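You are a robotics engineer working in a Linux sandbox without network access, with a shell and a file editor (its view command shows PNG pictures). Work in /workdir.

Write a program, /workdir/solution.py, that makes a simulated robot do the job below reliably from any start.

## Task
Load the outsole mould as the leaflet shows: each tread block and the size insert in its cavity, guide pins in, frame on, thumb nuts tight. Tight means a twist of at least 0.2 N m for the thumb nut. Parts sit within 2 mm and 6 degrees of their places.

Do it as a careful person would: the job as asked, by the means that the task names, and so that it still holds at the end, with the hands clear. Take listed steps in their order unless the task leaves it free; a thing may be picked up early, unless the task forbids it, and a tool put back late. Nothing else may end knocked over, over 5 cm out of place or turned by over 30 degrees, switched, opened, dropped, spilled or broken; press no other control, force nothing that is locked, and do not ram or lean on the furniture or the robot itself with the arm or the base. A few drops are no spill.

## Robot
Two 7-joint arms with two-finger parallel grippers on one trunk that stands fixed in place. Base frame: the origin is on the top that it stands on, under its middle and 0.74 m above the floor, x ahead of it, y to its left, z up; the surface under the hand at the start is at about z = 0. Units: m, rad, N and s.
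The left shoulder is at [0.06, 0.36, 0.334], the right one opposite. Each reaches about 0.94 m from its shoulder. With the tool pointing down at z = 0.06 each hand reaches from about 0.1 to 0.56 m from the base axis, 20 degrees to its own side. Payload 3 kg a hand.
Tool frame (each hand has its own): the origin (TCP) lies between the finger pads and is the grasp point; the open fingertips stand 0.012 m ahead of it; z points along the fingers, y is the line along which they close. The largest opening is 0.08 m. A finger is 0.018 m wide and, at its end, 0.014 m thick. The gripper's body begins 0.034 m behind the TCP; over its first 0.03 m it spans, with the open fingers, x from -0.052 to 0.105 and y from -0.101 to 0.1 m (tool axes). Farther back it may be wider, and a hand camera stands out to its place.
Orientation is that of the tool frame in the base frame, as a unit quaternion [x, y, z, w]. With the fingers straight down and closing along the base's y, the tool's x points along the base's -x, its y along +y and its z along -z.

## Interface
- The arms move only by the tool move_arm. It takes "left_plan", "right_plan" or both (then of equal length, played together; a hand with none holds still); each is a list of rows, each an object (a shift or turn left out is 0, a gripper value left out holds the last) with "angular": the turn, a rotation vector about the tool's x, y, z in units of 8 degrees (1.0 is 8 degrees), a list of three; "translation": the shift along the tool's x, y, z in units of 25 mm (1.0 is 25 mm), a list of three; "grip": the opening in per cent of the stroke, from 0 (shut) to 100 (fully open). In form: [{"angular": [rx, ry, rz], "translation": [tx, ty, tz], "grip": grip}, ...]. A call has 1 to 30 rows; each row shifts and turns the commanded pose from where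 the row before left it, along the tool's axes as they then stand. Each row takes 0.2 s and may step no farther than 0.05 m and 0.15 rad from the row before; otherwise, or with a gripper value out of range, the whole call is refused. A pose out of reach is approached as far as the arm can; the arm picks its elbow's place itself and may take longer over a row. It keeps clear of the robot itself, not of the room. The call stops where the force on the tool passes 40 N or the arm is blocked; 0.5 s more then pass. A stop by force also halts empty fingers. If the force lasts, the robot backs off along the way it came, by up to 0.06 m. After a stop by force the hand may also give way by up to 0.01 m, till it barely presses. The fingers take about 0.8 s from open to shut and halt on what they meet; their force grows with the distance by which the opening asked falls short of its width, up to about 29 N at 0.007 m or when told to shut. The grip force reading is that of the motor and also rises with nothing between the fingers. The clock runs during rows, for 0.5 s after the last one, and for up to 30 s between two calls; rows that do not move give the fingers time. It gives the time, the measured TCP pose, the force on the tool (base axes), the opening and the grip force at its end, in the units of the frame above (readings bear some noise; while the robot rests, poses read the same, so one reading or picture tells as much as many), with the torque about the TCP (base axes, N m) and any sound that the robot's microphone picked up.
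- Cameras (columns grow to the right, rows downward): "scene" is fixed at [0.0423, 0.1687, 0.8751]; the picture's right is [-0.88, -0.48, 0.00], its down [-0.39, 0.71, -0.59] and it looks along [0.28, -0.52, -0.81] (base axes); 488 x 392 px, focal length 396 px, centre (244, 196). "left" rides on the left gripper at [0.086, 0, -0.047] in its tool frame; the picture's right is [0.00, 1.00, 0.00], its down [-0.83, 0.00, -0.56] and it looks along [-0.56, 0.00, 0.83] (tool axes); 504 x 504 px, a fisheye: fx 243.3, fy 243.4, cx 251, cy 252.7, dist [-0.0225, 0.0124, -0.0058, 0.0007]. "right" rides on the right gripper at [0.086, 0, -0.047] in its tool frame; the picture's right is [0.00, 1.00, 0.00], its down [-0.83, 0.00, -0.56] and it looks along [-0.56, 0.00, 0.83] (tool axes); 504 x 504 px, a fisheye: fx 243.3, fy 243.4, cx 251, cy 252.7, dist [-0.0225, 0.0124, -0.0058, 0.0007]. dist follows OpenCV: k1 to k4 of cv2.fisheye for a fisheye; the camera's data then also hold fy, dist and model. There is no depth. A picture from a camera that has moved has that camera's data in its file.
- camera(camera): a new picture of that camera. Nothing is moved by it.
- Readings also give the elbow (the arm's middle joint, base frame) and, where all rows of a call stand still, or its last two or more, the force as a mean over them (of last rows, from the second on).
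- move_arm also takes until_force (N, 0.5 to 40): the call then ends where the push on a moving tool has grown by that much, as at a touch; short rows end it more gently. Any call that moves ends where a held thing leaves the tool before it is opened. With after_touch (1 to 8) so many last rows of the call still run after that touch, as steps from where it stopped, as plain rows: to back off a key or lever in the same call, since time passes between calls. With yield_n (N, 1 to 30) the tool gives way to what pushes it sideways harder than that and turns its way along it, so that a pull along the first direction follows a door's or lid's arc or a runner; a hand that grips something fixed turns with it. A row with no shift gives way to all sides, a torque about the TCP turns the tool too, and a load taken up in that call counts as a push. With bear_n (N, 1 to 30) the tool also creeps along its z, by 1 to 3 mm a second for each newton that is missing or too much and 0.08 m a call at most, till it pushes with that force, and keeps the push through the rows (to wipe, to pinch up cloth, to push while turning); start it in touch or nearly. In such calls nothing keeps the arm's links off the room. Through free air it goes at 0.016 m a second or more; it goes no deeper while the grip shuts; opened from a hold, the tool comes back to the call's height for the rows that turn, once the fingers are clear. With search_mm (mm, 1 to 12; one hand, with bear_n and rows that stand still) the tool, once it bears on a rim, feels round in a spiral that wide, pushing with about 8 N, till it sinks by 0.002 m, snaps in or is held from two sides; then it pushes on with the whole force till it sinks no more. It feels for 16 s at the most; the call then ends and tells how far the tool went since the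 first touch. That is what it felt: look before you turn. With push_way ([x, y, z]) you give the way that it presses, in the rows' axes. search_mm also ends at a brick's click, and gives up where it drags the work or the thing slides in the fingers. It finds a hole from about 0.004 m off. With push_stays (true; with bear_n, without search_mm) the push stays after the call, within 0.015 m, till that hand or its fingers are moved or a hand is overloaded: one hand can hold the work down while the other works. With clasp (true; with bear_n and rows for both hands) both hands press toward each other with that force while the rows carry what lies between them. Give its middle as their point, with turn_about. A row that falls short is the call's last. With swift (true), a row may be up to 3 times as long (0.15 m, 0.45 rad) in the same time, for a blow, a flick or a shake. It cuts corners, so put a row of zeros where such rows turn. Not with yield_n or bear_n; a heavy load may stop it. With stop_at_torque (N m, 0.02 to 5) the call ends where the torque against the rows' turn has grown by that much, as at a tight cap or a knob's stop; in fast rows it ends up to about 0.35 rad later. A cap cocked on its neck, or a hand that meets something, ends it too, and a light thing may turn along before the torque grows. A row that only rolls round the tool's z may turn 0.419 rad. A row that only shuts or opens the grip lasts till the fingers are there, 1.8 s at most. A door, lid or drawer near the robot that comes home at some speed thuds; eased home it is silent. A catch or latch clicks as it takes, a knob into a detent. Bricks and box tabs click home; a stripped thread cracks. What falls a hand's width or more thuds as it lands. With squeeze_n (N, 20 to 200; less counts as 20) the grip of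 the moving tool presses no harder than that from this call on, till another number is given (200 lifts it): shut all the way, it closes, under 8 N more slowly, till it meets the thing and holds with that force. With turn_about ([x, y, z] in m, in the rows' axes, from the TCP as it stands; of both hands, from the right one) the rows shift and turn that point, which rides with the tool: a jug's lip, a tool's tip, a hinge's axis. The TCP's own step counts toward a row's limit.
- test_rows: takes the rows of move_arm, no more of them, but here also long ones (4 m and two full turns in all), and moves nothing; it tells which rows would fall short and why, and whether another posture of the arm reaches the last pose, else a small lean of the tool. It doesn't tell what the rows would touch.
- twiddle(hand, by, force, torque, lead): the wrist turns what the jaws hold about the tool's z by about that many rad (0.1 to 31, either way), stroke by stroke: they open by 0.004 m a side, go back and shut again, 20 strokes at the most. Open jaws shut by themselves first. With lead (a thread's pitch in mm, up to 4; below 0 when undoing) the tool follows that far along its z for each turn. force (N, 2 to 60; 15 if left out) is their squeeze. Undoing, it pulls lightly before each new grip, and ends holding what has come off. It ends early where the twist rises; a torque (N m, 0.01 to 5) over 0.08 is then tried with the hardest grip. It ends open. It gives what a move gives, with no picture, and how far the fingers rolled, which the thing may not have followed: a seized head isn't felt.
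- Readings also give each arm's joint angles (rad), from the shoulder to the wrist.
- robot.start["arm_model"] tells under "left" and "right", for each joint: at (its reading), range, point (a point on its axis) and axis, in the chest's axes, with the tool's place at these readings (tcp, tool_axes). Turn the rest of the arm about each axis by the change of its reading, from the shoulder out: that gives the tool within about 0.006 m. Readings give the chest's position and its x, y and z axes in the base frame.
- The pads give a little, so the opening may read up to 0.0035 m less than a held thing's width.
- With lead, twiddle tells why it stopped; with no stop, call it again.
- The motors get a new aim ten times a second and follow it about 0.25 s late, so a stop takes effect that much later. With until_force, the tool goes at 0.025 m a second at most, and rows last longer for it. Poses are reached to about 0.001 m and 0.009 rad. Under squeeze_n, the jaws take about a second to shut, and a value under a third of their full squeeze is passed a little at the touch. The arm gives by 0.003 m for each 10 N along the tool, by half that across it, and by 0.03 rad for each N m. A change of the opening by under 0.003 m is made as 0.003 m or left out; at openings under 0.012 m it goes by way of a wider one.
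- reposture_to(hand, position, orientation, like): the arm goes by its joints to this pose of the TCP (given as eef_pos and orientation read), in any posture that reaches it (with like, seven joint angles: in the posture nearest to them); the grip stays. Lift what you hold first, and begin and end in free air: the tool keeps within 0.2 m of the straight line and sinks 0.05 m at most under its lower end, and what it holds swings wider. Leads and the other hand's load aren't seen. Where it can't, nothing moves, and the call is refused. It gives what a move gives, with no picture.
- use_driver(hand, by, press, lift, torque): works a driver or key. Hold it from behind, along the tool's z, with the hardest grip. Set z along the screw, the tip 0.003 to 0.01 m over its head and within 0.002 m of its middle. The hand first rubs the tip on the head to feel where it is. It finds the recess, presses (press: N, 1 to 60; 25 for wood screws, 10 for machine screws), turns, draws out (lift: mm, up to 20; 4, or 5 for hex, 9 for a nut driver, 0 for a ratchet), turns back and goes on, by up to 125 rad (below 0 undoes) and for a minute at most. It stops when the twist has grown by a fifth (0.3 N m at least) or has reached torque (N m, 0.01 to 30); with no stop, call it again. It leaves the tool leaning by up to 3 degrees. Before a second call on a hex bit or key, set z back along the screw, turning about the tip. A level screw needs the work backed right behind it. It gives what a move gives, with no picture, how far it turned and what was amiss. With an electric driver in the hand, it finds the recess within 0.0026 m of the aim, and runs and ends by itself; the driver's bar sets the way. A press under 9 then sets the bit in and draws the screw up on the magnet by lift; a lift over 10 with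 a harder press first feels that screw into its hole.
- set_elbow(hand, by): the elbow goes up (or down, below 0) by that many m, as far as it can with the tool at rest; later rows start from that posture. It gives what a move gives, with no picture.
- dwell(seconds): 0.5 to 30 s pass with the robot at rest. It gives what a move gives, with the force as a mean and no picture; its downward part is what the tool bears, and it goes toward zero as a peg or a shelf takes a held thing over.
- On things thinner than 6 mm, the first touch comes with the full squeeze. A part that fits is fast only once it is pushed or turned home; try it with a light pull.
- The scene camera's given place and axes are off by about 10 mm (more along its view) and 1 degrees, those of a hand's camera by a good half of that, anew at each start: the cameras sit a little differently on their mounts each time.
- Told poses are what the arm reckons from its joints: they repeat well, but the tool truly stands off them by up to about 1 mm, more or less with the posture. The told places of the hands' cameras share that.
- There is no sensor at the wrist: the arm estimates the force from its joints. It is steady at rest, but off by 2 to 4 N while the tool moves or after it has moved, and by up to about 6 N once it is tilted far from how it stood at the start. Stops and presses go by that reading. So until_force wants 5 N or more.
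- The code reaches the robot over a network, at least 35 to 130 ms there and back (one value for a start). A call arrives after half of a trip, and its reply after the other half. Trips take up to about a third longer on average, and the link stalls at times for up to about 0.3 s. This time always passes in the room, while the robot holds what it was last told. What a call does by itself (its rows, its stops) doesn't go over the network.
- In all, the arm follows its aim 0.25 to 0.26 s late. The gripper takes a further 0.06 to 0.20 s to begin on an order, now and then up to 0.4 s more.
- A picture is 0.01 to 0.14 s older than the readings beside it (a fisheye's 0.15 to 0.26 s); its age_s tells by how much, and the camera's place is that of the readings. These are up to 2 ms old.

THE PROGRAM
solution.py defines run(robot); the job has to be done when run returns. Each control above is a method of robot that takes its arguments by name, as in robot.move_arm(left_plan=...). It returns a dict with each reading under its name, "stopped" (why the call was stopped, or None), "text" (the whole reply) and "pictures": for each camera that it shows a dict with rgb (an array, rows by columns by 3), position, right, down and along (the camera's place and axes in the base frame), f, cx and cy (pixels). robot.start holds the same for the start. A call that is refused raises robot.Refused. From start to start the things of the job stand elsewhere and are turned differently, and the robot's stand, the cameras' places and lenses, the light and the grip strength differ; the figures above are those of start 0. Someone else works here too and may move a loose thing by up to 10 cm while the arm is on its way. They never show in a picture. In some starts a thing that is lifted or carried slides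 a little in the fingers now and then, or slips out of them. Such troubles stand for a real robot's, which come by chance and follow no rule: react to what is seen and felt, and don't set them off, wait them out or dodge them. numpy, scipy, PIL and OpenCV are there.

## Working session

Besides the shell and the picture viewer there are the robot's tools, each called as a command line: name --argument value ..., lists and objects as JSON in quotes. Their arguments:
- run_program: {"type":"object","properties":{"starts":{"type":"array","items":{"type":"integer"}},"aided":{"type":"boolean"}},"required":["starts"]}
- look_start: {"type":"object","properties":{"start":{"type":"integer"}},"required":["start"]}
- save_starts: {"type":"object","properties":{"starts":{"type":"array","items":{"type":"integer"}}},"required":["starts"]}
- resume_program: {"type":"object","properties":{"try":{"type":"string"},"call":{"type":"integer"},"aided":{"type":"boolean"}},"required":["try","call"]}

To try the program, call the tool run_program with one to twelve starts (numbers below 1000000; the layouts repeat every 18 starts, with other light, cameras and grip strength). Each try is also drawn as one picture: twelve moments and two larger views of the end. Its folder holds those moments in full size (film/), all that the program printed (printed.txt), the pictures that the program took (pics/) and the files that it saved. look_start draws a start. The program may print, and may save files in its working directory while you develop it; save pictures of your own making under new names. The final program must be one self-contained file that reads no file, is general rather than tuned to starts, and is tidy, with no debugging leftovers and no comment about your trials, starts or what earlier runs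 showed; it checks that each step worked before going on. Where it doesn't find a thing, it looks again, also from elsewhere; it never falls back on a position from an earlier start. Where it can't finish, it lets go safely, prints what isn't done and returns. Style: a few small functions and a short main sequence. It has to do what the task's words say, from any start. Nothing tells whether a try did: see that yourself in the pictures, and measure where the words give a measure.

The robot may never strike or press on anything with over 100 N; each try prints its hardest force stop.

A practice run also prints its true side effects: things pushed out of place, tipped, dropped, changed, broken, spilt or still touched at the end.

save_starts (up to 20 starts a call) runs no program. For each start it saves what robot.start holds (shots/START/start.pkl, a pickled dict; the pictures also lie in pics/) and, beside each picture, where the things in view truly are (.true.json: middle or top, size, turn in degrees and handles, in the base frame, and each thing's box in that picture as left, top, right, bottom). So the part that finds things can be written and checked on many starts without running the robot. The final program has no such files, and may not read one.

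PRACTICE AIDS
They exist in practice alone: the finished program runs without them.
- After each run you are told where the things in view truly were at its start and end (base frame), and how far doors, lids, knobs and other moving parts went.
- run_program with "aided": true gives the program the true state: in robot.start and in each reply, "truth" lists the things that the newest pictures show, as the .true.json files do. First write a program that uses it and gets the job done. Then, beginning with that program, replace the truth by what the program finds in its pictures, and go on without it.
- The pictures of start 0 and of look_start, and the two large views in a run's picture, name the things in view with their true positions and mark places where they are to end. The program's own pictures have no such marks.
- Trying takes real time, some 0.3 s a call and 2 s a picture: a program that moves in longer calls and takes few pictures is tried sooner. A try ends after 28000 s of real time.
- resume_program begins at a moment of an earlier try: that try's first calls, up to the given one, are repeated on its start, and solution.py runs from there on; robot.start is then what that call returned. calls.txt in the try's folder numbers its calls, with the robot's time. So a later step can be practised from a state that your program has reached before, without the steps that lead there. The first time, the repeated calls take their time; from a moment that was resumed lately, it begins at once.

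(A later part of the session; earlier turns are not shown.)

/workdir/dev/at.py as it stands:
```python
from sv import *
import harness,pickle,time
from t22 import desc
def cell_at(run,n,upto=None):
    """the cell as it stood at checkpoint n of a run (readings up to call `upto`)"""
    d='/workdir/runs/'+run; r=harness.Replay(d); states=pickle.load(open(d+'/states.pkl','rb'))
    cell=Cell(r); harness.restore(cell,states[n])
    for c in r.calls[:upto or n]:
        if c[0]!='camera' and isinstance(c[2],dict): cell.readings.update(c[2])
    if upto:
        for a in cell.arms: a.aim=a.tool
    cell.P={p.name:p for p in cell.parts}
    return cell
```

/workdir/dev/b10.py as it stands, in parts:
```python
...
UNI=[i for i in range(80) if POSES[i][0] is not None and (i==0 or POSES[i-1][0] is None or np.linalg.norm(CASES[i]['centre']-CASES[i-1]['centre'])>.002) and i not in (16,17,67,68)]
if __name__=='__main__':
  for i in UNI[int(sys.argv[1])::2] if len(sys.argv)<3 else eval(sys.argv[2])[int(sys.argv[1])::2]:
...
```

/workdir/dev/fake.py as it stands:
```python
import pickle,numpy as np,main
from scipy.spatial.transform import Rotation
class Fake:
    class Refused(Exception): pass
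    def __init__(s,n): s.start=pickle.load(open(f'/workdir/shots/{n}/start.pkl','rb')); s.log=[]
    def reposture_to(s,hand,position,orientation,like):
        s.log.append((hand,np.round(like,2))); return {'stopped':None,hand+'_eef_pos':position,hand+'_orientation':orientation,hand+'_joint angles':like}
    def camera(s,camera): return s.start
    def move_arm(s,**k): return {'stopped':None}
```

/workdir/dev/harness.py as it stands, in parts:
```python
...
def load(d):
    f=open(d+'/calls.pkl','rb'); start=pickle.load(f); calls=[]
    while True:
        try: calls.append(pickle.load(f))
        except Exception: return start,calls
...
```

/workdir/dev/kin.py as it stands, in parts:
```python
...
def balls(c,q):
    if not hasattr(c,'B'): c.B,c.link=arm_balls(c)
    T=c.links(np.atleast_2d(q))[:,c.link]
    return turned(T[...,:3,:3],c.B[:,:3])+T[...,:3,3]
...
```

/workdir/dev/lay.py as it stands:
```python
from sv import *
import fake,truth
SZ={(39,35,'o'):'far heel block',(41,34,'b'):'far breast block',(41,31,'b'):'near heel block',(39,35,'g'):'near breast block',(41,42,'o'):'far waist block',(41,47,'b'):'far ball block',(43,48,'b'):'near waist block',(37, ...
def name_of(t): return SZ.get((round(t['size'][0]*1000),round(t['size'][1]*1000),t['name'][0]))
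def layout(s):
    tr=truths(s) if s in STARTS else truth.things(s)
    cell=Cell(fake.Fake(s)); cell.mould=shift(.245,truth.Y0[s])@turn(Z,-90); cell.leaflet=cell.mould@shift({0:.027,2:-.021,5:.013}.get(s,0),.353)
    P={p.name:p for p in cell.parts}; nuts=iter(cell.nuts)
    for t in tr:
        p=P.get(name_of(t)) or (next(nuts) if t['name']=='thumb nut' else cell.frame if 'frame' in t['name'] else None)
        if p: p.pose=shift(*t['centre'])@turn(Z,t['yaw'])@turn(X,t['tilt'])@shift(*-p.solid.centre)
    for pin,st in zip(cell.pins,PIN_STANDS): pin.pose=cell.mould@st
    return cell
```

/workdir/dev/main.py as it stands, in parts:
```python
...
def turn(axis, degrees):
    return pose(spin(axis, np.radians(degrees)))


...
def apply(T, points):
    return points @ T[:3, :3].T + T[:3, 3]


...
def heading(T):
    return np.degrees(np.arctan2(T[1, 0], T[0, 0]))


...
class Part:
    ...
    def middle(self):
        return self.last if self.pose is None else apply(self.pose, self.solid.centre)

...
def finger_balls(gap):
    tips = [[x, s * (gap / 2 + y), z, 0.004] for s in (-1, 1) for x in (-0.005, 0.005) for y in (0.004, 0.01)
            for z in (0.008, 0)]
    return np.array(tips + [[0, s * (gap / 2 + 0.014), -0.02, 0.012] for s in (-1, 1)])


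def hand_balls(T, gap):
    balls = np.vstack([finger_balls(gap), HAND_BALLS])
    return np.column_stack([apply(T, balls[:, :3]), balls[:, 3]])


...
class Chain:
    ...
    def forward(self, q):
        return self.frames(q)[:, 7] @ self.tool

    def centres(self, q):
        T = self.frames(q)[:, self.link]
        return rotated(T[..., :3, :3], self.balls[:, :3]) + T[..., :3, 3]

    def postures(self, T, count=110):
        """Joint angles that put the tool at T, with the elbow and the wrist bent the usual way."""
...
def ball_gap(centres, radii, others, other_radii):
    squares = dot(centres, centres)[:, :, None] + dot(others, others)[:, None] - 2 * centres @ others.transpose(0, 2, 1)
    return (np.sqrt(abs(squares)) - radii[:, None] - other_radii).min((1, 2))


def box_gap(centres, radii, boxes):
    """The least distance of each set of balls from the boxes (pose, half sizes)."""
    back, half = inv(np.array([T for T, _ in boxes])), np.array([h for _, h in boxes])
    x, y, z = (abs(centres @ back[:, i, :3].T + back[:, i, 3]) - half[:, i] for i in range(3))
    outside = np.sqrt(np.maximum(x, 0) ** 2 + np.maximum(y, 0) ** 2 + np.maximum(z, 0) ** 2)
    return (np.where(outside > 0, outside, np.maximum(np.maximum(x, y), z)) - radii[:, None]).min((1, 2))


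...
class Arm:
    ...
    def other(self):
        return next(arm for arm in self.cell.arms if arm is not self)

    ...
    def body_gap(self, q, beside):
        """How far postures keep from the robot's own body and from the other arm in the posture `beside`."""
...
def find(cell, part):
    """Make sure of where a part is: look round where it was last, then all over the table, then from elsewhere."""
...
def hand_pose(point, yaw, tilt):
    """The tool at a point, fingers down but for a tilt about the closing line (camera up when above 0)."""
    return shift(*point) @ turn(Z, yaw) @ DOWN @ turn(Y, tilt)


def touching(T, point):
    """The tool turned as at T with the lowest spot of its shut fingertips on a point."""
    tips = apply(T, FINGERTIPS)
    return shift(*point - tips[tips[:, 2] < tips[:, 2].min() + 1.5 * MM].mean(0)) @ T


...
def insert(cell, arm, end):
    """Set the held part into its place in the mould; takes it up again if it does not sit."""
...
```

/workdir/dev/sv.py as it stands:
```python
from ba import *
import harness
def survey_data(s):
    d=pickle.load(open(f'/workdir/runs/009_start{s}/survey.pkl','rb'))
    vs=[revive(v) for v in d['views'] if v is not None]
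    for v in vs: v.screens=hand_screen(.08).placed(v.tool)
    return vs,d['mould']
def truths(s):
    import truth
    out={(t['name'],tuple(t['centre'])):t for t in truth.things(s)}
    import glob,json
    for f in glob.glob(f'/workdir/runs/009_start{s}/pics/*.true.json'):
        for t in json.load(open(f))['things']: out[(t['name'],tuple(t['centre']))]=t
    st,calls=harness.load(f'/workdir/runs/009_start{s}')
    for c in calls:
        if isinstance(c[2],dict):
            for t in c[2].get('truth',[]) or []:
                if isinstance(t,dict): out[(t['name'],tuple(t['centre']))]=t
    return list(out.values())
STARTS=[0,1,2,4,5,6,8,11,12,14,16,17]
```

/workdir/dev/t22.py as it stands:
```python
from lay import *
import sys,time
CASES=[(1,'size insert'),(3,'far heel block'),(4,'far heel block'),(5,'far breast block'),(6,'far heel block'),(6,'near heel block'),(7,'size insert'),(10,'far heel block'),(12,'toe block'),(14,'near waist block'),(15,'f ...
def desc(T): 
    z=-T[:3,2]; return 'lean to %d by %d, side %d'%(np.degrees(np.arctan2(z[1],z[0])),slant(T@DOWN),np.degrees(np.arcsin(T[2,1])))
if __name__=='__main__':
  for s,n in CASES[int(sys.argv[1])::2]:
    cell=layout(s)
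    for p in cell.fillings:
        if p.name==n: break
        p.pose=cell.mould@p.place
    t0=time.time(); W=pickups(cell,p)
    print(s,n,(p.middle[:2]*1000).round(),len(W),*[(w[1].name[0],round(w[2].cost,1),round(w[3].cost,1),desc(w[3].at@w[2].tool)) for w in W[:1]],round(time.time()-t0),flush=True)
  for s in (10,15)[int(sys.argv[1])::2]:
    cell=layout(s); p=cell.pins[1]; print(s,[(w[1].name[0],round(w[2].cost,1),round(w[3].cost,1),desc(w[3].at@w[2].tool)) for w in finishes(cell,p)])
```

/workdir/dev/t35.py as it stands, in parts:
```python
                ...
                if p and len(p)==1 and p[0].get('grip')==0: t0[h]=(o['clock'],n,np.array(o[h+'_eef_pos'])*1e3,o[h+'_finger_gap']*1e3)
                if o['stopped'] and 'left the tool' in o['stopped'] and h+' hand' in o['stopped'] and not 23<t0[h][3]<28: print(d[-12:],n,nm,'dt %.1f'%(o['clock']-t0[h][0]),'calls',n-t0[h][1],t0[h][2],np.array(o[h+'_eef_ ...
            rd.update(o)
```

```bash
cd /workdir && cat > dev/p1.py <<'E'
from at import *
run='032_start38'
st,calls=harness.load('/workdir/runs/'+run)
cell=cell_at(run,63,71)
arm=cell.arms[1]; ch=arm.chain
def detail(arm,q):
    ch=arm.chain; c=ch.centres(q)[0]; r=ch.balls[:,3]; far=np.flatnonzero(ch.link>=5); near=np.flatnonzero(ch.link<=2)
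    D=np.linalg.norm(c[far][:,None]-c[near],axis=-1)-r[far][:,None]-r[near]; i,j=np.unravel_index(D.argmin(),D.shape)
    return 'gap %.1f link %d ball %s r%.0f vs link %d'%(D.min()*1e3,ch.link[far[i]],(apply(inv(ch.forward(q)[0]),c[far[i]])*1e3).round(),r[far[i]]*1e3,ch.link[near[j]]),(c[near[j]]*1e3).round()
for i,(n,k,o) in enumerate(calls,1):
    if isinstance(o,dict) and 'out of reach' in o['text']:
        h='right' if 'right_plan' in k else 'left'; a=cell.arms[h=='right']; q=np.array(o[h+'_joint angles']); T=a.chain.forward(q)[0]
        print(i,h,q.round(2),(T[:3,3]*1e3).round(),desc(T),*detail(a,q),[l for l in o['text'].splitlines() if 'out of reach' in l][0][55:140])
print(ch.low,ch.high)
E
cd dev && python p1.py; grep -n -i -B2 -A28 "def .*hook\|def .*push\|def .*drag" ../runs/020_*/main_used.py | sed 's/^[^:]*main_used.py[-:]//' | head -70
```

```text
71 right [ 0.39  0.26  0.85  2.92 -0.01  0.94  0.26] [  53. -220.   57.] lean to 61 by 51, side 0 gap 51.6 link 7 ball [ 92.   0. -60.] r24 vs link 1 [  60. -360.  150.] an: row 2 (row 2: the arm would meet the robot's body; short by 0.015 m and 0.0 rad)
77 right [0.42 0.26 0.83 2.92 0.   0.93 0.24] [  52. -220.   57.] lean to 62 by 51, side 0 gap 50.7 link 7 ball [ 92.   0. -60.] r24 vs link 1 [  60. -360.  150.] an: row 2 (row 2: the arm would meet the robot's body; short by 0.015 m and 0.0 rad)
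83 right [0.44 0.26 0.82 2.92 0.01 0.93 0.24] [  52. -221.   57.] lean to 61 by 52, side 0 gap 50.6 link 7 ball [ 92.  -0. -60.] r24 vs link 1 [  60. -360.  150.] an: row 2 (row 2: the arm would meet the robot's body; short by 0.014 m and 0.0 rad)
89 right [0.41 0.25 0.83 2.93 0.02 0.93 0.23] [  52. -221.   58.] lean to 61 by 51, side 0 gap 50.1 link 7 ball [ 92.  -0. -60.] r24 vs link 1 [  60. -360.  150.] an: row 2 (row 2: the arm would meet the robot's body; short by 0.015 m and 0.0 rad)
95 right [ 1.5   0.17 -0.1   2.92  0.31  0.97  0.  ] [  51. -222.   56.] lean to 62 by 52, side 0 gap 49.7 link 7 ball [ 92.   0. -60.] r24 vs link 1 [  60. -360.  150.] an: row 2 (row 2: the arm would meet the robot's body; short by 0.014 m and 0.0 rad)
117 right [ 1.82  0.15 -0.49  2.92  0.43  1.   -0.06] [  60. -216.   63.] lean to 52 by 51, side 1 gap 53.5 link 7 ball [ 92.  -0. -60.] r24 vs link 1 [  60. -360.  150.] an: row 2 (row 2: the arm would meet the robot's body; short by 0.022 m and 0.0 rad)
139 right [ 1.88  0.18 -0.61  2.91  0.52  1.02 -0.08] [  67. -213.   61.] lean to 45 by 51, side 0 gap 58.9 link 7 ball [ 92.   0. -60.] r24 vs link 1 [  60. -360.  150.] an: row 2 (row 2: the arm would meet the robot's body; short by 0.022 m and 0.0 rad)
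145 right [0.43 0.26 0.82 2.92 0.02 0.93 0.24] [  52. -220.   57.] lean to 61 by 52, side 0 gap 51.2 link 7 ball [ 92.   0. -60.] r24 vs link 1 [  60. -360.  150.] an: row 2 (row 2: the arm would meet the robot's body; short by 0.015 m and 0.0 rad)
151 right [0.42 0.26 0.82 2.92 0.01 0.94 0.24] [  52. -220.   57.] lean to 61 by 52, side 0 gap 51.2 link 7 ball [ 92.   0. -60.] r24 vs link 1 [  60. -360.  150.] an: row 2 (row 2: the arm would meet the robot's body; short by 0.015 m and 0.0 rad)
171 right [0.89 0.16 0.29 2.92 0.32 0.96 0.08] [  68. -212.   61.] lean to 46 by 52, side 0 gap 60.2 link 7 ball [ 92.  -0. -60.] r24 vs link 1 [  60. -360.  150.] an: row 2 (row 2: the arm would meet the robot's body; short by 0.022 m and 0.0 rad)
177 right [0.93 0.15 0.26 2.92 0.33 0.96 0.08] [  66. -213.   60.] lean to 46 by 51, side 0 gap 59.5 link 7 ball [ 92.   0. -60.] r24 vs link 1 [  60. -360.  150.] an: row 2 (row 2: the arm would meet the robot's body; short by 0.02 m and 0.017 rad)
198 right [0.51 0.22 0.77 2.93 0.07 0.92 0.19] [  51. -220.   57.] lean to 61 by 51, side 0 gap 49.0 link 7 ball [ 92.  -0. -60.] r24 vs link 1 [  60. -360.  150.] an: row 2 (row 2: the arm would meet the robot's body; short by 0.012 m and 0.0 rad)
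204 right [ 1.92  0.16 -0.59  2.92  0.44  1.03 -0.06] [  62. -217.   65.] lean to 53 by 52, side 0 gap 55.4 link 7 ball [ 92.   0. -60.] r24 vs link 1 [  60. -360.  150.] an: row 1 (row 1: the arm would meet the robot's body; short by 0.003 m and 0.0 rad)
210 right [ 0.55  0.29  0.79  2.92 -0.08  0.92  0.26] [  44. -227.   51.] lean to 70 by 52, side 0 gap 44.3 link 7 ball [ 92.   0. -60.] r24 vs link 1 [  60. -360.  150.] an: row 2 (row 2: the arm would meet the robot's body; short by 0.006 m and 0.0 rad)
216 right [0.99 0.16 0.2  2.92 0.34 0.96 0.07] [  66. -214.   60.] lean to 46 by 52, side 0 gap 59.0 link 7 ball [ 92.   0. -60.] r24 vs link 1 [  60. -360.  150.] an: row 2 (row 2: the arm would meet the robot's body; short by 0.02 m and 0.0 rad)
222 right [ 0.54  0.28  0.78  2.92 -0.06  0.93  0.25] [  45. -225.   52.] lean to 69 by 52, side 0 gap 46.1 link 7 ball [ 92.   0. -60.] r24 vs link 1 [  60. -360.  150.] an: row 2 (row 2: the arm would meet the robot's body; short by 0.008 m and 0.0 rad)
228 right [ 0.52  0.29  0.8   2.92 -0.08  0.92  0.26] [  45. -227.   51.] lean to 70 by 52, side 0 gap 44.5 link 7 ball [ 92.   0. -60.] r24 vs link 1 [  60. -360.  150.] an: row 2 (row 2: the arm would meet the robot's body; short by 0.006 m and 0.0 rad)
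234 right [ 0.53  0.29  0.8   2.92 -0.07  0.92  0.26] [  45. -227.   52.] lean to 69 by 52, side 0 gap 44.4 link 7 ball [ 92.   0. -60.] r24 vs link 1 [  60. -360.  150.] an: row 2 (row 2: the arm would meet the robot's body; short by 0.006 m and 0.0 rad)
255 right [ 1.91  0.18 -0.64  2.92  0.51  1.02 -0.07] [  68. -213.   62.] lean to 46 by 51, side 0 gap 58.6 link 7 ball [ 92.   0. -60.] r24 vs link 1 [  60. -360.  150.] an: row 2 (row 2: the arm would meet the robot's body; short by 0.022 m and 0.0 rad)
261 right [ 0.52  0.29  0.8   2.92 -0.07  0.92  0.26] [  44. -227.   51.] lean to 69 by 51, side 0 gap 44.2 link 7 ball [ 92.  -0. -60.] r24 vs link 1 [  60. -360.  150.] an: row 2 (row 2: the arm would meet the robot's body; short by 0.006 m and 0.0 rad)
267 right [ 0.53  0.29  0.79  2.92 -0.08  0.92  0.26] [  44. -228.   51.] lean to 69 by 52, side 0 gap 44.1 link 7 ball [ 92.  -0. -60.] r24 vs link 1 [  60. -360.  150.] an: row 2 (row 2: the arm would meet the robot's body; short by 0.006 m and 0.0 rad)
268 right [ 0.51  0.24  0.84  2.93 -0.02  0.95  0.22] [  45. -227.   60.] lean to 69 by 52, side 0 gap 44.7 link 7 ball [ 92.   0. -60.] r24 vs link 1 [  60. -360.  150.] an: row 1 (row 1: the arm would meet the robot's body; short by 0.017 m and 0.0 rad)
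269 right [ 0.51  0.24  0.84  2.93 -0.02  0.95  0.22] [  44. -227.   60.] lean to 69 by 52, side 0 gap 45.4 link 7 ball [ 92.   0. -60.] r24 vs link 1 [  60. -360.  150.] an: row 1 (row 1: the arm would meet the robot's body; short by 0.018 m and 0.0 rad)
270 right [ 0.51  0.24  0.84  2.93 -0.02  0.95  0.22] [  44. -227.   60.] lean to 69 by 52, side 0 gap 45.4 link 7 ball [ 92.   0. -60.] r24 vs link 1 [  60. -360.  150.] an: row 1 (row 1: the arm would meet the robot's body; short by 0.018 m and 0.0 rad)
271 right [ 0.51  0.24  0.84  2.93 -0.02  0.95  0.22] [  44. -227.   60.] lean to 69 by 52, side 0 gap 45.4 link 7 ball [ 92.   0. -60.] r24 vs link 1 [  60. -360.  150.] an: row 1 (row 1: the arm would meet the robot's body; short by 0.018 m and 0.0 rad)
272 right [ 0.51  0.24  0.84  2.93 -0.02  0.95  0.22] [  44. -227.   60.] lean to 69 by 52, side 0 gap 45.4 link 7 ball [ 92.   0. -60.] r24 vs link 1 [  60. -360.  150.] an: row 1 (row 1: the arm would meet the robot's body; short by 0.018 m and 0.0 rad)
273 right [ 0.51  0.24  0.84  2.93 -0.02  0.95  0.22] [  44. -227.   60.] lean to 69 by 52, side 0 gap 45.4 link 7 ball [ 92.   0. -60.] r24 vs link 1 [  60. -360.  150.] an: row 1 (row 1: the arm would meet the robot's body; short by 0.018 m and 0.0 rad)
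274 right [ 0.51  0.24  0.84  2.93 -0.02  0.95  0.22] [  44. -227.   60.] lean to 69 by 52, side 0 gap 45.4 link 7 ball [ 92.   0. -60.] r24 vs link 1 [  60. -360.  150.] an: row 1 (row 1: the arm would meet the robot's body; short by 0.018 m and 0.0 rad)
275 right [ 0.51  0.24  0.84  2.93 -0.02  0.95  0.22] [  44. -227.   60.] lean to 69 by 52, side 0 gap 45.4 link 7 ball [ 92.   0. -60.] r24 vs link 1 [  60. -360.  150.] an: row 1 (row 1: the arm would meet the robot's body; short by 0.018 m and 0.0 rad)
276 right [ 0.51  0.24  0.84  2.93 -0.02  0.95  0.22] [  44. -227.   60.] lean to 69 by 52, side 0 gap 45.4 link 7 ball [ 92.   0. -60.] r24 vs link 1 [  60. -360.  150.] an: row 1 (row 1: the arm would meet the robot's body; short by 0.018 m and 0.0 rad)
277 right [ 0.51  0.24  0.84  2.93 -0.02  0.95  0.22] [  44. -227.   60.] lean to 69 by 52, side 0 gap 45.4 link 7 ball [ 92.   0. -60.] r24 vs link 1 [  60. -360.  150.] an: row 1 (row 1: the arm would meet the robot's body; short by 0.018 m and 0.0 rad)
278 right [ 0.51  0.24  0.84  2.93 -0.02  0.95  0.22] [  44. -227.   60.] lean to 69 by 52, side 0 gap 45.4 link 7 ball [ 92.   0. -60.] r24 vs link 1 [  60. -360.  150.] an: row 1 (row 1: the arm would meet the robot's body; short by 0.018 m and 0.0 rad)
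279 right [ 0.51  0.24  0.84  2.93 -0.02  0.95  0.22] [  44. -227.   60.] lean to 69 by 52, side 0 gap 45.4 link 7 ball [ 92.   0. -60.] r24 vs link 1 [  60. -360.  150.] an: row 1 (row 1: the arm would meet the robot's body; short by 0.018 m and 0.0 rad)
280 right [ 0.51  0.24  0.84  2.93 -0.02  0.95  0.22] [  44. -227.   60.] lean to 69 by 52, side 0 gap 45.4 link 7 ball [ 92.   0. -60.] r24 vs link 1 [  60. -360.  150.] an: row 1 (row 1: the arm would meet the robot's body; short by 0.018 m and 0.0 rad)
281 right [ 0.51  0.24  0.84  2.93 -0.02  0.95  0.22] [  44. -227.   60.] lean to 69 by 52, side 0 gap 45.4 link 7 ball [ 92.   0. -60.] r24 vs link 1 [  60. -360.  150.] an: row 1 (row 1: the arm would meet the robot's body; short by 0.018 m and 0.0 rad)
282 right [ 0.51  0.24  0.84  2.93 -0.02  0.95  0.22] [  44. -227.   60.] lean to 69 by 52, side 0 gap 45.4 link 7 ball [ 92.   0. -60.] r24 vs link 1 [  60. -360.  150.] an: row 1 (row 1: the arm would meet the robot's body; short by 0.018 m and 0.0 rad)
283 right [ 0.51  0.24  0.84  2.93 -0.02  0.95  0.22] [  44. -227.   60.] lean to 69 by 52, side 0 gap 45.4 link 7 ball [ 92.   0. -60.] r24 vs link 1 [  60. -360.  150.] an: row 1 (row 1: the arm would meet the robot's body; short by 0.018 m and 0.0 rad)
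284 right [ 0.51  0.24  0.84  2.93 -0.02  0.95  0.22] [  44. -227.   60.] lean to 69 by 52, side 0 gap 45.4 link 7 ball [ 92.   0. -60.] r24 vs link 1 [  60. -360.  150.] an: row 1 (row 1: the arm would meet the robot's body; short by 0.018 m and 0.0 rad)
285 right [ 0.51  0.24  0.84  2.93 -0.02  0.95  0.22] [  44. -227.   60.] lean to 69 by 52, side 0 gap 45.4 link 7 ball [ 92.   0. -60.] r24 vs link 1 [  60. -360.  150.] an: row 1 (row 1: the arm would meet the robot's body; short by 0.018 m and 0.0 rad)
286 right [ 0.51  0.24  0.84  2.93 -0.02  0.95  0.22] [  44. -227.   60.] lean to 69 by 52, side 0 gap 45.4 link 7 ball [ 92.   0. -60.] r24 vs link 1 [  60. -360.  150.] an: row 1 (row 1: the arm would meet the robot's body; short by 0.018 m and 0.0 rad)
287 right [ 0.51  0.24  0.84  2.93 -0.02  0.95  0.22] [  44. -227.   60.] lean to 69 by 52, side 0 gap 45.4 link 7 ball [ 92.   0. -60.] r24 vs link 1 [  60. -360.  150.] an: row 1 (row 1: the arm would meet the robot's body; short by 0.018 m and 0.0 rad)
288 right [ 0.51  0.24  0.84  2.93 -0.02  0.95  0.22] [  44. -227.   60.] lean to 69 by 52, side 0 gap 45.4 link 7 ball [ 92.   0. -60.] r24 vs link 1 [  60. -360.  150.] an: row 1 (row 1: the arm would meet the robot's body; short by 0.018 m and 0.0 rad)
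289 right [ 0.51  0.24  0.84  2.93 -0.02  0.95  0.22] [  44. -227.   60.] lean to 69 by 52, side 0 gap 45.4 link 7 ball [ 92.   0. -60.] r24 vs link 1 [  60. -360.  150.] an: row 1 (row 1: the arm would meet the robot's body; short by 0.018 m and 0.0 rad)
290 right [ 0.51  0.24  0.84  2.93 -0.02  0.95  0.22] [  44. -227.   60.] lean to 69 by 52, side 0 gap 45.4 link 7 ball [ 92.   0. -60.] r24 vs link 1 [  60. -360.  150.] an: row 1 (row 1: the arm would meet the robot's body; short by 0.018 m and 0.0 rad)
291 right [ 0.51  0.24  0.84  2.93 -0.02  0.95  0.22] [  44. -227.   60.] lean to 69 by 52, side 0 gap 45.4 link 7 ball [ 92.   0. -60.] r24 vs link 1 [  60. -360.  150.] an: row 1 (row 1: the arm would meet the robot's body; short by 0.018 m and 0.0 rad)
292 right [ 0.51  0.24  0.84  2.93 -0.02  0.95  0.22] [  44. -227.   60.] lean to 69 by 52, side 0 gap 45.4 link 7 ball [ 92.   0. -60.] r24 vs link 1 [  60. -360.  150.] an: row 1 (row 1: the arm would meet the robot's body; short by 0.018 m and 0.0 rad)
293 right [ 0.51  0.24  0.84  2.93 -0.02  0.95  0.22] [  44. -227.   60.] lean to 69 by 52, side 0 gap 45.4 link 7 ball [ 92.   0. -60.] r24 vs link 1 [  60. -360.  150.] an: row 1 (row 1: the arm would meet the robot's body; short by 0.018 m and 0.0 rad)
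294 right [ 0.51  0.24  0.84  2.93 -0.02  0.95  0.22] [  44. -227.   60.] lean to 69 by 52, side 0 gap 45.4 link 7 ball [ 92.   0. -60.] r24 vs link 1 [  60. -360.  150.] an: row 1 (row 1: the arm would meet the robot's body; short by 0.018 m and 0.0 rad)
295 right [ 0.51  0.24  0.84  2.93 -0.02  0.95  0.22] [  44. -227.   60.] lean to 69 by 52, side 0 gap 45.4 link 7 ball [ 92.   0. -60.] r24 vs link 1 [  60. -360.  150.] an: row 1 (row 1: the arm would meet the robot's body; short by 0.018 m and 0.0 rad)
296 right [ 0.51  0.24  0.84  2.93 -0.02  0.95  0.22] [  44. -227.   60.] lean to 69 by 52, side 0 gap 45.4 link 7 ball [ 92.   0. -60.] r24 vs link 1 [  60. -360.  150.] an: row 1 (row 1: the arm would meet the robot's body; short by 0.018 m and 0.0 rad)
297 right [ 0.51  0.24  0.84  2.93 -0.02  0.95  0.22] [  44. -227.   60.] lean to 69 by 52, side 0 gap 45.4 link 7 ball [ 92.   0. -60.] r24 vs link 1 [  60. -360.  150.] an: row 1 (row 1: the arm would meet the robot's body; short by 0.018 m and 0.0 rad)
298 right [ 0.51  0.24  0.84  2.93 -0.02  0.95  0.22] [  44. -227.   60.] lean to 69 by 52, side 0 gap 45.4 link 7 ball [ 92.   0. -60.] r24 vs link 1 [  60. -360.  150.] an: row 1 (row 1: the arm would meet the robot's body; short by 0.018 m and 0.0 rad)
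299 right [ 0.51  0.24  0.84  2.93 -0.02  0.95  0.22] [  44. -227.   60.] lean to 69 by 52, side 0 gap 45.4 link 7 ball [ 92.   0. -60.] r24 vs link 1 [  60. -360.  150.] an: row 1 (row 1: the arm would meet the robot's body; short by 0.018 m and 0.0 rad)
300 right [ 0.51  0.24  0.84  2.93 -0.02  0.95  0.22] [  44. -227.   60.] lean to 69 by 52, side 0 gap 45.4 link 7 ball [ 92.   0. -60.] r24 vs link 1 [  60. -360.  150.] an: row 1 (row 1: the arm would meet the robot's body; short by 0.018 m and 0.0 rad)
301 right [ 0.51  0.24  0.84  2.93 -0.02  0.95  0.22] [  44. -227.   60.] lean to 69 by 52, side 0 gap 45.4 link 7 ball [ 92.   0. -60.] r24 vs link 1 [  60. -360.  150.] an: row 1 (row 1: the arm would meet the robot's body; short by 0.018 m and 0.0 rad)
302 right [ 0.51  0.24  0.84  2.93 -0.02  0.95  0.22] [  44. -227.   60.] lean to 69 by 52, side 0 gap 45.4 link 7 ball [ 92.   0. -60.] r24 vs link 1 [  60. -360.  150.] an: row 1 (row 1: the arm would meet the robot's body; short by 0.018 m and 0.0 rad)
303 right [ 0.51  0.24  0.84  2.93 -0.02  0.95  0.22] [  44. -227.   60.] lean to 69 by 52, side 0 gap 45.4 link 7 ball [ 92.   0. -60.] r24 vs link 1 [  60. -360.  150.] an: row 1 (row 1: the arm would meet the robot's body; short by 0.018 m and 0.0 rad)
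304 right [ 0.51  0.24  0.84  2.93 -0.02  0.95  0.22] [  44. -227.   60.] lean to 69 by 52, side 0 gap 45.4 link 7 ball [ 92.   0. -60.] r24 vs link 1 [  60. -360.  150.] an: row 1 (row 1: the arm would meet the robot's body; short by 0.018 m and 0.0 rad)
305 right [ 0.51  0.24  0.84  2.93 -0.02  0.95  0.22] [  44. -227.   60.] lean to 69 by 52, side 0 gap 45.4 link 7 ball [ 92.   0. -60.] r24 vs link 1 [  60. -360.  150.] an: row 1 (row 1: the arm would meet the robot's body; short by 0.018 m and 0.0 rad)
306 right [ 0.51  0.24  0.84  2.93 -0.02  0.95  0.22] [  44. -227.   60.] lean to 69 by 52, side 0 gap 45.4 link 7 ball [ 92.   0. -60.] r24 vs link 1 [  60. -360.  150.] an: row 1 (row 1: the arm would meet the robot's body; short by 0.018 m and 0.0 rad)
307 right [ 0.51  0.24  0.84  2.93 -0.02  0.95  0.22] [  44. -227.   60.] lean to 69 by 52, side 0 gap 45.4 link 7 ball [ 92.   0. -60.] r24 vs link 1 [  60. -360.  150.] an: row 1 (row 1: the arm would meet the robot's body; short by 0.018 m and 0.0 rad)
308 right [ 0.51  0.24  0.84  2.93 -0.02  0.95  0.22] [  44. -227.   60.] lean to 69 by 52, side 0 gap 45.4 link 7 ball [ 92.   0. -60.] r24 vs link 1 [  60. -360.  150.] an: row 1 (row 1: the arm would meet the robot's body; short by 0.018 m and 0.0 rad)
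309 right [ 0.51  0.24  0.84  2.93 -0.02  0.95  0.22] [  44. -227.   60.] lean to 69 by 52, side 0 gap 45.4 link 7 ball [ 92.   0. -60.] r24 vs link 1 [  60. -360.  150.] an: row 1 (row 1: the arm would meet the robot's body; short by 0.018 m and 0.0 rad)
310 right [ 0.51  0.24  0.84  2.93 -0.02  0.95  0.22] [  44. -227.   60.] lean to 69 by 52, side 0 gap 45.4 link 7 ball [ 92.   0. -60.] r24 vs link 1 [  60. -360.  150.] an: row 1 (row 1: the arm would meet the robot's body; short by 0.018 m and 0.0 rad)
311 right [ 0.51  0.24  0.84  2.93 -0.02  0.95  0.22] [  44. -227.   60.] lean to 69 by 52, side 0 gap 45.4 link 7 ball [ 92.   0. -60.] r24 vs link 1 [  60. -360.  150.] an: row 1 (row 1: the arm would meet the robot's body; short by 0.018 m and 0.0 rad)
312 right [ 0.51  0.24  0.84  2.93 -0.02  0.95  0.22] [  44. -227.   60.] lean to 69 by 52, side 0 gap 45.4 link 7 ball [ 92.   0. -60.] r24 vs link 1 [  60. -360.  150.] an: row 1 (row 1: the arm would meet the robot's body; short by 0.018 m and 0.0 rad)
313 right [ 0.51  0.24  0.84  2.93 -0.02  0.95  0.22] [  44. -227.   60.] lean to 69 by 52, side 0 gap 45.4 link 7 ball [ 92.   0. -60.] r24 vs link 1 [  60. -360.  150.] an: row 1 (row 1: the arm would meet the robot's body; short by 0.018 m and 0.0 rad)
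314 right [ 0.51  0.24  0.84  2.93 -0.02  0.95  0.22] [  44. -227.   60.] lean to 69 by 52, side 0 gap 45.4 link 7 ball [ 92.   0. -60.] r24 vs link 1 [  60. -360.  150.] an: row 1 (row 1: the arm would meet the robot's body; short by 0.018 m and 0.0 rad)
315 right [ 0.51  0.24  0.84  2.93 -0.02  0.95  0.22] [  44. -227.   60.] lean to 69 by 52, side 0 gap 45.4 link 7 ball [ 92.   0. -60.] r24 vs link 1 [  60. -360.  150.] an: row 1 (row 1: the arm would meet the robot's body; short by 0.018 m and 0.0 rad)
316 right [ 0.51  0.24  0.84  2.93 -0.02  0.95  0.22] [  44. -227.   60.] lean to 69 by 52, side 0 gap 45.4 link 7 ball [ 92.   0. -60.] r24 vs link 1 [  60. -360.  150.] an: row 1 (row 1: the arm would meet the robot's body; short by 0.018 m and 0.0 rad)
317 right [ 0.51  0.24  0.84  2.93 -0.02  0.95  0.22] [  44. -227.   60.] lean to 69 by 52, side 0 gap 45.4 link 7 ball [ 92.   0. -60.] r24 vs link 1 [  60. -360.  150.] an: row 1 (row 1: the arm would meet the robot's body; short by 0.018 m and 0.0 rad)
318 right [ 0.51  0.24  0.84  2.93 -0.02  0.95  0.22] [  44. -227.   60.] lean to 69 by 52, side 0 gap 45.4 link 7 ball [ 92.   0. -60.] r24 vs link 1 [  60. -360.  150.] an: row 1 (row 1: the arm would meet the robot's body; short by 0.018 m and 0.0 rad)
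319 right [ 0.51  0.24  0.84  2.93 -0.02  0.95  0.22] [  44. -227.   60.] lean to 69 by 52, side 0 gap 45.4 link 7 ball [ 92.   0. -60.] r24 vs link 1 [  60. -360.  150.] an: row 1 (row 1: the arm would meet the robot's body; short by 0.018 m and 0.0 rad)
[-2.86 -1.73 -2.86  0.1  -2.86 -0.58 -3.65] [2.86 1.73 2.86 3.04 2.86 3.12 2.08]
1386-
1387-
1388:def drag_plan(cell, part):
1389-    """A plan that draws a part with the shut fingertips to where there is more room: arm, hold, both reaches."""
1390-    def room(way):
1391-        path = np.linspace(part.middle + way / 4, part.middle + way, 5)
1392-        return min(piece_gaps(cell.pieces(part), np.pad(path, ((0, 0), (0, 1)))).min() / 0.03, 1) ** 3 * min(
1393-            box_gap(path[None, -1:] + 0.1 * Z, np.zeros(1), cell.boxes()[1:] + MAST)[0],
1394-            (np.linalg.norm(cell.feet[:, :3] - path[-1], axis=1) - cell.feet[:, 3]).min() - BODY_MARGIN)
1395-
1396-    ways, best = [(room(way), way) for way in raised(circle(0.06), 0)], (np.inf,)
1397-    for arm in cell.arms:
1398-        for (cost, hold, begin), (space, way) in itertools.product(fingertip_holds(cell, arm, part), ways):
1399-            if space > 0.02 and cost + 0.05 / space + 1 < best[0]:
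1400-                end = reach(cell, arm, part, hold, [shift(*way) @ part.pose])
1401-                path = [shift(*way * share) @ part.pose @ hold.tool for share in (0, 0.2, 0.5, 1)]
1402-                strain, q = arm.posture_for([begin.hover] + path)
1403-                best = cheapest(best, (cost + 0.05 / space + end.cost + strain, arm, hold, begin._replace(posture=q), end))
1404-    return best[1:]
1405-
1406-
1407-# ---------------------------------------------------------------- picking up and setting down
1408-
1409-PITCH, THREAD, TIGHT = 1.3 * MM, 8 * MM, 0.3
1410-
1411-
1412-def confirm(cell, part, at, view):
1413-    """The exact pose of a part that a close view should show at a pose; notes it if it lies otherwise."""
1414-    middle = apply(at, part.solid.centre)
1415-    view = view.behind(cell.pieces(part), middle, 0.04)
1416-    if upright(at) and not part.round:
--
1470-
1471-
1472:def drag(cell, part, arm, hold, begin, end):
1473-    """Press the shut fingertips on a part and draw it over the table."""
1474-    cell.use(arm)
1475-    arm.approach(begin.posture)
1476-    arm.grip(0)
1477-    T = begin.at @ hold.tool
1478-    arm.move(shift(z=0.008) @ T, step=0.005, until_force=TOUCH)
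1479-    height = arm.feel(T, beyond=3 * MM)
1480-    print('   drag', height * 1000, arm.reading('force'))  #DBG
1481-    part.lose(apply(end.at, part.solid.centre))
1482-    arm.move(end.at @ inv(begin.at) @ arm.aim, step=0.005, until_force=20)
1483-    arm.hover = end.hover
1484-
1485-
1486-def line_up(cell, arm, end):
1487-    """Bring the held part above its place; gives that place as the arm reckons it, by a look at the mould or frame."""
1488-    part, _, held = arm.load
1489-    arm.approach(end.posture)
1490-    view = arm.look()
1491-    solid, T = (FRAME, cell.frame.pose) if cell.frame.done else (MOULD, cell.mould)
1492-    view.screens += part.solid.placed(view.tool @ held) + [
1493-        piece for other in cell.parts if other.done and other is not cell.frame for piece in other.solid.placed(other.pose)]
1494-    seen, share = fit(solid, T, [view], (1.5, 1.5, 1, 0.2, 0.2, 0.5), (3, 2, 1.5))
1495-    print(f'   mould {share:.2f}', fmt(inv(T) @ seen))  #DBG
1496-    return seen @ inv(T) @ end.at if share > 0.4 else end.at
1497-
1498-
1499-def probes(arm, goal):
1500-    """The tool's poses that put its load at a goal: as it was gripped, then as if it had slid between the pads."""
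--
1386-
1387-
1388:def drag_plan(cell, part):
1389-    """A plan that draws a part with the shut fingertips to where there is more room: arm, hold, both reaches."""
1390-    def room(way):
1391-        path = np.linspace(part.middle + way / 4, part.middle + way, 5)
```

```bash
cd /workdir && cat > dev/p2.py <<'E'
import sys,glob,pickle; sys.path.insert(0,'/workdir/dev')
import numpy as np
for d in sorted(glob.glob('/workdir/runs/02[5-9]_*')+glob.glob('/workdir/runs/03*')):
    try: f=open(d+'/calls.pkl','rb'); pickle.load(f)
    except Exception: continue
    i=0; top=(0,); short=[]
    while True:
        try: n,k,o=pickle.load(f)
        except Exception: break
        i+=1
        if not isinstance(o,dict) or n=='camera': continue
        for h in('left','right'):
            q=o[h+'_joint angles']
            if h+' hand out of reach' in o['text']:
                l=[l for l in o['text'].splitlines() if 'out of reach' in l][0]; short.append((i,h[0],q[3],q[5],l[l.find('(row'):][8:45]))
            elif q[3]>top[0]: top=(q[3],q[5],i,n[:4])
    if '032_start38' in d: short=short[:1]
    print(d[14:],top,short[:3])
E
python dev/p2.py
```

```text
Traceback (most recent call last):
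  File "/workdir/dev/p2.py", line 13, in <module>
    q=o[h+'_joint angles']
      ~^^^^^^^^^^^^^^^^^^^
KeyError: 'left_joint angles'
```

```bash
cd /workdir && sed -i "s/if not isinstance(o,dict) or n=='camera': continue/if not isinstance(o,dict) or n=='camera' or 'left_joint angles' not in o: continue/" dev/p2.py && python dev/p2.py | cut -c1-200
```

```text
025_start6 (3.014, 0.846, 76, 'repo') []
026_start11 (3.005, 0.49, 43, 'repo') [(235, 'l', 1.97, 0.281, "the arm would meet the robot's body; "), (270, 'l', 2.187, 0.148, "the arm would meet the robot's body; "), (276, 'l', 2.169, 0.257, "th
026_start12 (2.985, 0.909, 41, 'repo') []
026_start15 (2.998, 0.773, 238, 'repo') []
026_start3 (2.976, 0.949, 12, 'repo') []
026_start5 (2.978, 0.834, 12, 'repo') []
026_start6 (2.981, 0.894, 12, 'repo') [(79, 'r', 2.943, 0.948, "the arm would meet the robot's body; "), (258, 'l', 2.089, 0.335, "the arm would meet the robot's body; "), (265, 'l', 2.133, 0.183, "th
027_start12 (2.85, 1.344, 6, 'repo') []
028_start20 (2.965, 0.628, 179, 'repo') []
028_start25 (2.983, 0.951, 12, 'repo') []
028_start27 (2.998, 0.415, 1288, 'repo') []
028_start31 (2.965, 0.784, 12, 'repo') []
028_start34 (2.99, 0.192, 525, 'repo') []
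028_start35 (2.986, 0.527, 296, 'repo') []
029_start52 (3.011, 0.457, 375, 'move') []
029_start53 (3.002, 0.515, 472, 'move') [(200, 'l', 1.96, 0.286, "the arm would meet the robot's body; ")]
030_start3 (2.981, 0.487, 39, 'repo') []
030_start53 (2.978, 0.948, 8, 'repo') []
031_start36 (2.978, 0.899, 9, 'repo') []
031_start44 (2.981, 0.833, 12, 'repo') []
031_start47 (2.985, 1.302, 389, 'move') [(183, 'l', 2.145, 0.271, "the arm would meet the robot's body; ")]
031_start48 (2.993, 1.213, 423, 'move') []
031_start50 (2.988, 1.283, 354, 'move') [(548, 'l', 1.03, 1.199, 'the arm is stretched; short by 0.0 m ')]
031_start51 (3.004, 1.185, 736, 'repo') []
032_start37 (3.026, 0.138, 184, 'move') [(201, 'l', 1.974, 0.3, "the arm would meet the robot's body; ")]
032_start38 (2.974, 0.887, 8, 'repo') [(71, 'r', 2.923, 0.935, "the arm would meet the robot's body; ")]
032_start43 (3.002, 0.705, 64, 'repo') []
032_start45 (2.997, 0.464, 58, 'repo') []
032_start46 (3.016, 0.726, 699, 'move') []
032_start49 (2.979, 0.834, 12, 'repo') []
032_start66 (2.967, 0.499, 93, 'move') []
032_start69 (2.979, 1.054, 295, 'move') []
```

```bash
cd /workdir && cat > dev/p3.py <<'E'
import sys,glob,pickle; sys.path.insert(0,'/workdir/dev')
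import numpy as np
out=[]
for d in sorted(glob.glob('/workdir/runs/019_*')+glob.glob('/workdir/runs/02*')+glob.glob('/workdir/runs/03*')):
    try: f=open(d+'/calls.pkl','rb'); st=pickle.load(f)
    except Exception: continue
    i=0
    while True:
        try: n,k,o=pickle.load(f)
        except Exception: break
        i+=1
        if not isinstance(o,dict) or n=='camera' or 'left_joint angles' not in o: continue
        for h,g in(('left','right'),('right','left')):
            if k.get('hand')==h or h+'_plan' in k:
                short=h+' hand out of reach' in o['text'] and "robot's body" in o['text']
                out.append((d[14:],i,h,short,o[h+'_joint angles'],o[g+'_joint angles'],o[h+'_finger_gap'],n))
pickle.dump(out,open('/workdir/dev/visited.pkl','wb')); print(len(out))
E
python dev/p3.py; cat > dev/p4.py <<'E'
from at import *
cell=cell_at('032_start38',63,71); V=pickle.load(open('visited.pkl','rb'))
def pairs(arm,q,q2,gap):
    ch=arm.chain; c=ch.centres(q)[0]; r=ch.balls[:,3]; T=ch.forward(q)[0]; c2=arm.other.chain.centres(q2)[0]
    fb=finger_balls(gap); fc=apply(T,fb[:,:3]); fr=fb[:,3]
    def g(a,ra,b,rb): return (np.linalg.norm(a[:,None]-b,axis=-1)-ra[:,None]-rb).min()*1e3
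    H=ch.link==7; L=ch.link
    hand=H&(r<0.04)
    return [g(c[L>=5],r[L>=5],c[L<=2],r[L<=2]),g(fc,fr,c[L<=2],r[L<=2]),g(c,r,c2,r),g(fc,fr,c2,r),g(c[hand],r[hand],c[L==5],r[L==5]),g(c[hand],r[hand],c[(L==4)|(L==3)],r[(L==4)|(L==3)]),box_gap(c[None,L>2],r[L>2],MAST)[0]*1e3]
if __name__=='__main__':
  print('own, fing-own, both, fing-other, hand-l5, hand-l34, mast'); last=None
  for d,i,h,short,q,q2,gap,n in V:
    if short and (last is None or abs(np.subtract(q,last)).max()>.25):
        last=q; arm=cell.arms[h=='right']; T=arm.chain.forward(q)[0]; print(d,i,h[0],np.round(q[3:],2),(T[:3,3]*1e3).round(),'gap %.0f'%(gap*1e3),np.round(pairs(arm,q,q2,gap)))
  A=np.array([pairs(cell.arms[h=='right'],q,q2,gap) for d,i,h,short,q,q2,gap,n in V if not short]); print(np.sort(A,0)[[0,1,2,5,10,20,50]].round())
E
cd dev; python p4.py | cut -c1-170
```

```text
22385
own, fing-own, both, fing-other, hand-l5, hand-l34, mast
019_start11 219 l [ 2.1  -1.68  0.45  1.38] [  87. -224.   36.] gap 26 [154. 483.  39.  42.  65. 339.  60.]
019_start11 228 l [ 2.25  0.18  0.05 -0.92] [  90. -224.   55.] gap 26 [143. 476.  44.  45.  42. 348.  41.]
019_start11 238 l [ 2.22  0.68 -0.01 -0.92] [  91. -228.   57.] gap 27 [145. 486.  44.  49.  42. 347.  43.]
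019_start6 66 l [ 2.13 -1.33  0.15  1.2 ] [  31. -228.   55.] gap 25 [152. 487.  42.  39.  73. 346.  36.]
019_start6 98 l [ 2.14 -2.03  1.1   1.1 ] [  34. -228.   43.] gap 26 [150. 488.  39.  37.  72. 309.  23.]
019_start6 106 l [ 2.13 -1.38  0.2   1.22] [  34. -227.   58.] gap 26 [152. 487.  43.  40.  72. 345.  40.]
026_start11 235 l [ 1.97 -0.18  0.28 -3.3 ] [ 227. -276.   73.] gap 9 [162. 562.  41.  93.  60. 366. 146.]
026_start11 270 l [ 2.19  0.87  0.15 -1.44] [  88. -224.   58.] gap 26 [147. 476.  45.  45.  52. 344.  62.]
026_start11 283 l [ 2.11 -1.32  0.17  0.57] [  87. -226.   42.] gap 26 [153. 481.  41.  46.  68. 356.  58.]
026_start11 290 l [ 2.12 -1.39  0.17  0.98] [  86. -226.   51.] gap 26 [152. 488.  41.  46.  70. 348.  65.]
026_start11 296 l [ 2.2   0.75  0.13 -1.35] [  88. -224.   59.] gap 26 [146. 476.  45.  45.  49. 345.  62.]
026_start6 79 r [ 2.94  0.4   0.95 -0.03] [  36. -231.   53.] gap 27 [ 43.  30. 281. 470.  66. 329.  34.]
026_start6 258 l [ 2.09 -0.01  0.34 -1.27] [ 138. -243.   62.] gap 25 [154. 494.  47.  47.  47. 343. 118.]
026_start6 271 l [ 2.08 -1.35  0.22  0.94] [ 133. -240.   59.] gap 25 [155. 508.  47.  42.  69. 349.  88.]
029_start53 200 l [ 1.96 -0.19  0.29 -3.31] [ 229. -277.   69.] gap 10 [162. 562.  41.  93.  59. 366. 148.]
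031_start47 183 l [ 2.14  1.15  0.27 -1.62] [  87. -224.   56.] gap 26 [150. 475.  44.  44.  59. 343.  48.]
032_start37 201 l [ 1.97 -0.17  0.3  -3.31] [ 226. -276.   80.] gap 9 [162. 561.  42.  93.  59. 367. 146.]
032_start38 71 r [ 2.92 -0.01  0.94  0.26] [  53. -220.   57.] gap 80 [ 52.  34. 273. 446.  72. 333.  55.]
032_start38 95 r [2.92 0.31 0.97 0.  ] [  51. -222.   56.] gap 80 [ 50.  32. 273. 448.  67. 327.  37.]
032_start38 117 r [ 2.92  0.43  1.   -0.06] [  60. -216.   63.] gap 80 [ 54.  34. 285. 439.  64. 324.  52.]
032_start38 145 r [2.92 0.02 0.93 0.24] [  52. -220.   57.] gap 80 [ 51.  33. 273. 446.  72. 333.  56.]
032_start38 171 r [2.92 0.32 0.96 0.08] [  68. -212.   61.] gap 80 [ 60.  35. 289. 432.  70. 328.  57.]
032_start38 198 r [2.93 0.07 0.92 0.19] [  51. -220.   57.] gap 80 [ 49.  33. 275. 447.  73. 333.  58.]
032_start38 204 r [ 2.92  0.44  1.03 -0.06] [  62. -217.   65.] gap 80 [ 55.  34. 282. 440.  64. 321.  51.]
032_start38 210 r [ 2.92 -0.08  0.92  0.26] [  44. -227.   51.] gap 80 [ 44.  31. 267. 459.  72. 334.  45.]
032_start38 216 r [2.92 0.34 0.96 0.07] [  66. -214.   60.] gap 80 [ 59.  33. 289. 433.  70. 328.  56.]
032_start38 222 r [ 2.92 -0.06  0.93  0.25] [  45. -225.   52.] gap 80 [ 46.  32. 266. 456.  72. 333.  47.]
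032_start38 255 r [ 2.92  0.51  1.02 -0.07] [  68. -213.   62.] gap 80 [ 59.  34. 279. 433.  64. 322.  59.]
032_start38 261 r [ 2.92 -0.07  0.92  0.26] [  44. -227.   51.] gap 80 [ 44.  30. 268. 458.  72. 334.  48.]
[[ 29.  24.  26.  24.  18. 126.   6.]
 [ 29.  25.  27.  26.  23. 130.   6.]
 [ 30.  26.  27.  27.  34. 131.   6.]
 [ 32.  27.  29.  31.  42. 140.   7.]
 [ 37.  31.  30.  37.  42. 155.   7.]
 [ 38.  37.  32.  38.  42. 192.   8.]
 [ 41.  44.  36.  40.  42. 215.   9.]]
```

```bash
cd /workdir && cat > dev/p5.py <<'E'
from lay import *
from p4 import pairs
from t22 import desc
import time
cell=layout(4); p=cell.fillings[1]
print(p.name,(p.middle*1e3).round(),heading(p.pose),[(o.name,(o.middle[:2]*1e3).round()) for o in cell.parts if o.pose is not None and np.linalg.norm(o.middle-p.middle)<.16])
print((apply(p.pose,p.solid.corners[5:10])*1e3).round())
arm=cell.arms[1]; ch=arm.chain
for az in (-90,-57,-30,0,30,60,90,110):
    res=[]
    for yaw,tilt,roll in itertools.product(range(-60,61,20),(-28,-15,0,15,30,40,50,60),(0,-20,20,-35,35)):
      for flip in (0,180):
        for r in np.arange(.10,.22,.005)[::-1]:
            pt=ch.foot+r*np.array([np.cos(np.radians(az)),np.sin(np.radians(az)),0])+.005*Z
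            T=touching(hand_pose((0,0,0),az+yaw+flip,tilt)@turn(X,roll),pt)
            b=hand_balls(T,0)
            if (b[:,2]-b[:,3]).min()<0: break
            if ball_gap(b[None,:,:3],b[:,3]+.03,cell.feet[None,:,:3],cell.feet[:,3])[0]<0: break
            q=ch.postures(T,40)
            if not len(q): break
            g=arm.body_gap(q,arm.other.rest)
            if g.max()<0: break
            res.append((round(r*1e3),yaw+flip,tilt,roll,round(g.max()*1e3),q[g.argmax()].round(1).tolist()))
    res.sort(); print(az,*res[:2],'| no roll',[x for x in res if x[3]==0][:1],flush=True)
E
cd dev; time python p5.py | cut -c1-260
```

```text
far heel block [ 147. -493.   10.] 33.0 [('far heel block', array([ 147., -493.])), ('near front block', array([ 182., -416.]))]
[[ 168. -500.    4.]
 [ 154. -468.    4.]
 [ 139. -480.    4.]
 [ 133. -498.    4.]
 [ 138. -515.    4.]]
-90 (125, -20, 50, 20, 1, [-0.9, 0.4, -0.5, 2.9, 0.2, 0.9, 0.0]) (125, 20, 50, -20, 1, [-1.2, 0.4, -0.3, 2.9, 0.3, 0.9, -0.4]) | no roll [(130, -20, 50, 0, 0, [-1.0, 0.4, -0.5, 2.9, 0.6, 0.9, -0.3])]
-57 (125, -40, 50, 20, 6, [-0.5, 0.4, -0.5, 2.9, 0.4, 0.9, 0.0]) (125, -20, 50, 20, 1, [-0.3, 0.4, -0.5, 2.9, 0.2, 0.9, 0.0]) | no roll [(130, -40, 50, 0, 3, [-0.6, 0.4, -0.6, 2.9, 0.7, 0.9, -0.3])]
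-30 (125, -40, 50, 20, 6, [-0.0, 0.4, -0.5, 2.9, 0.4, 0.9, 0.0]) (125, -20, 50, 20, 1, [0.1, 0.4, -0.5, 2.9, 0.2, 0.9, 0.0]) | no roll [(130, -40, 50, 0, 3, [-0.1, 0.4, -0.6, 2.9, 0.7, 0.9, -0.3])]
0 (125, -40, 50, 20, 6, [0.5, 0.4, -0.5, 2.9, 0.4, 0.9, 0.0]) (125, -20, 50, 20, 1, [0.7, 0.4, -0.5, 2.9, 0.2, 0.9, 0.0]) | no roll [(130, -40, 50, 0, 3, [0.4, 0.4, -0.6, 2.9, 0.7, 0.9, -0.3])]
30 (125, -40, 50, 20, 6, [1.0, 0.4, -0.5, 2.9, 0.4, 0.9, 0.0]) (125, -20, 50, 20, 1, [1.2, 0.4, -0.5, 2.9, 0.2, 0.9, 0.0]) | no roll [(130, -40, 50, 0, 3, [0.9, 0.4, -0.6, 2.9, 0.7, 0.9, -0.3])]
60 (125, -40, 50, 20, 6, [1.5, 0.4, -0.5, 2.9, 0.4, 0.9, 0.0]) (125, -20, 50, 20, 1, [1.7, 0.4, -0.5, 2.9, 0.2, 0.9, 0.0]) | no roll [(130, -40, 50, 0, 3, [1.5, 0.4, -0.6, 2.9, 0.7, 0.9, -0.3])]
90 (165, 20, 30, -20, 1, [2.1, 0.2, -0.5, 3.0, 0.5, 0.6, -0.7]) (170, -20, 30, 0, 0, [2.3, 0.2, -0.6, 3.0, 0.7, 0.6, -0.3]) | no roll [(170, -20, 30, 0, 0, [2.3, 0.2, -0.6, 3.0, 0.7, 0.6, -0.3])]
110 (160, -40, 40, -20, 1, [1.4, 0.2, 0.2, 3.0, 0.9, 0.7, -0.4]) (160, 0, 40, 20, 5, [2.7, 0.3, -0.5, 2.9, -0.1, 0.7, 0.2]) | no roll [(180, -60, 30, 0, 1, [2.1, 0.2, -0.3, 3.0, 1.1, 0.5, -0.1])]
real	0m21.993s
user	0m21.821s
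sys	0m0.168s
```

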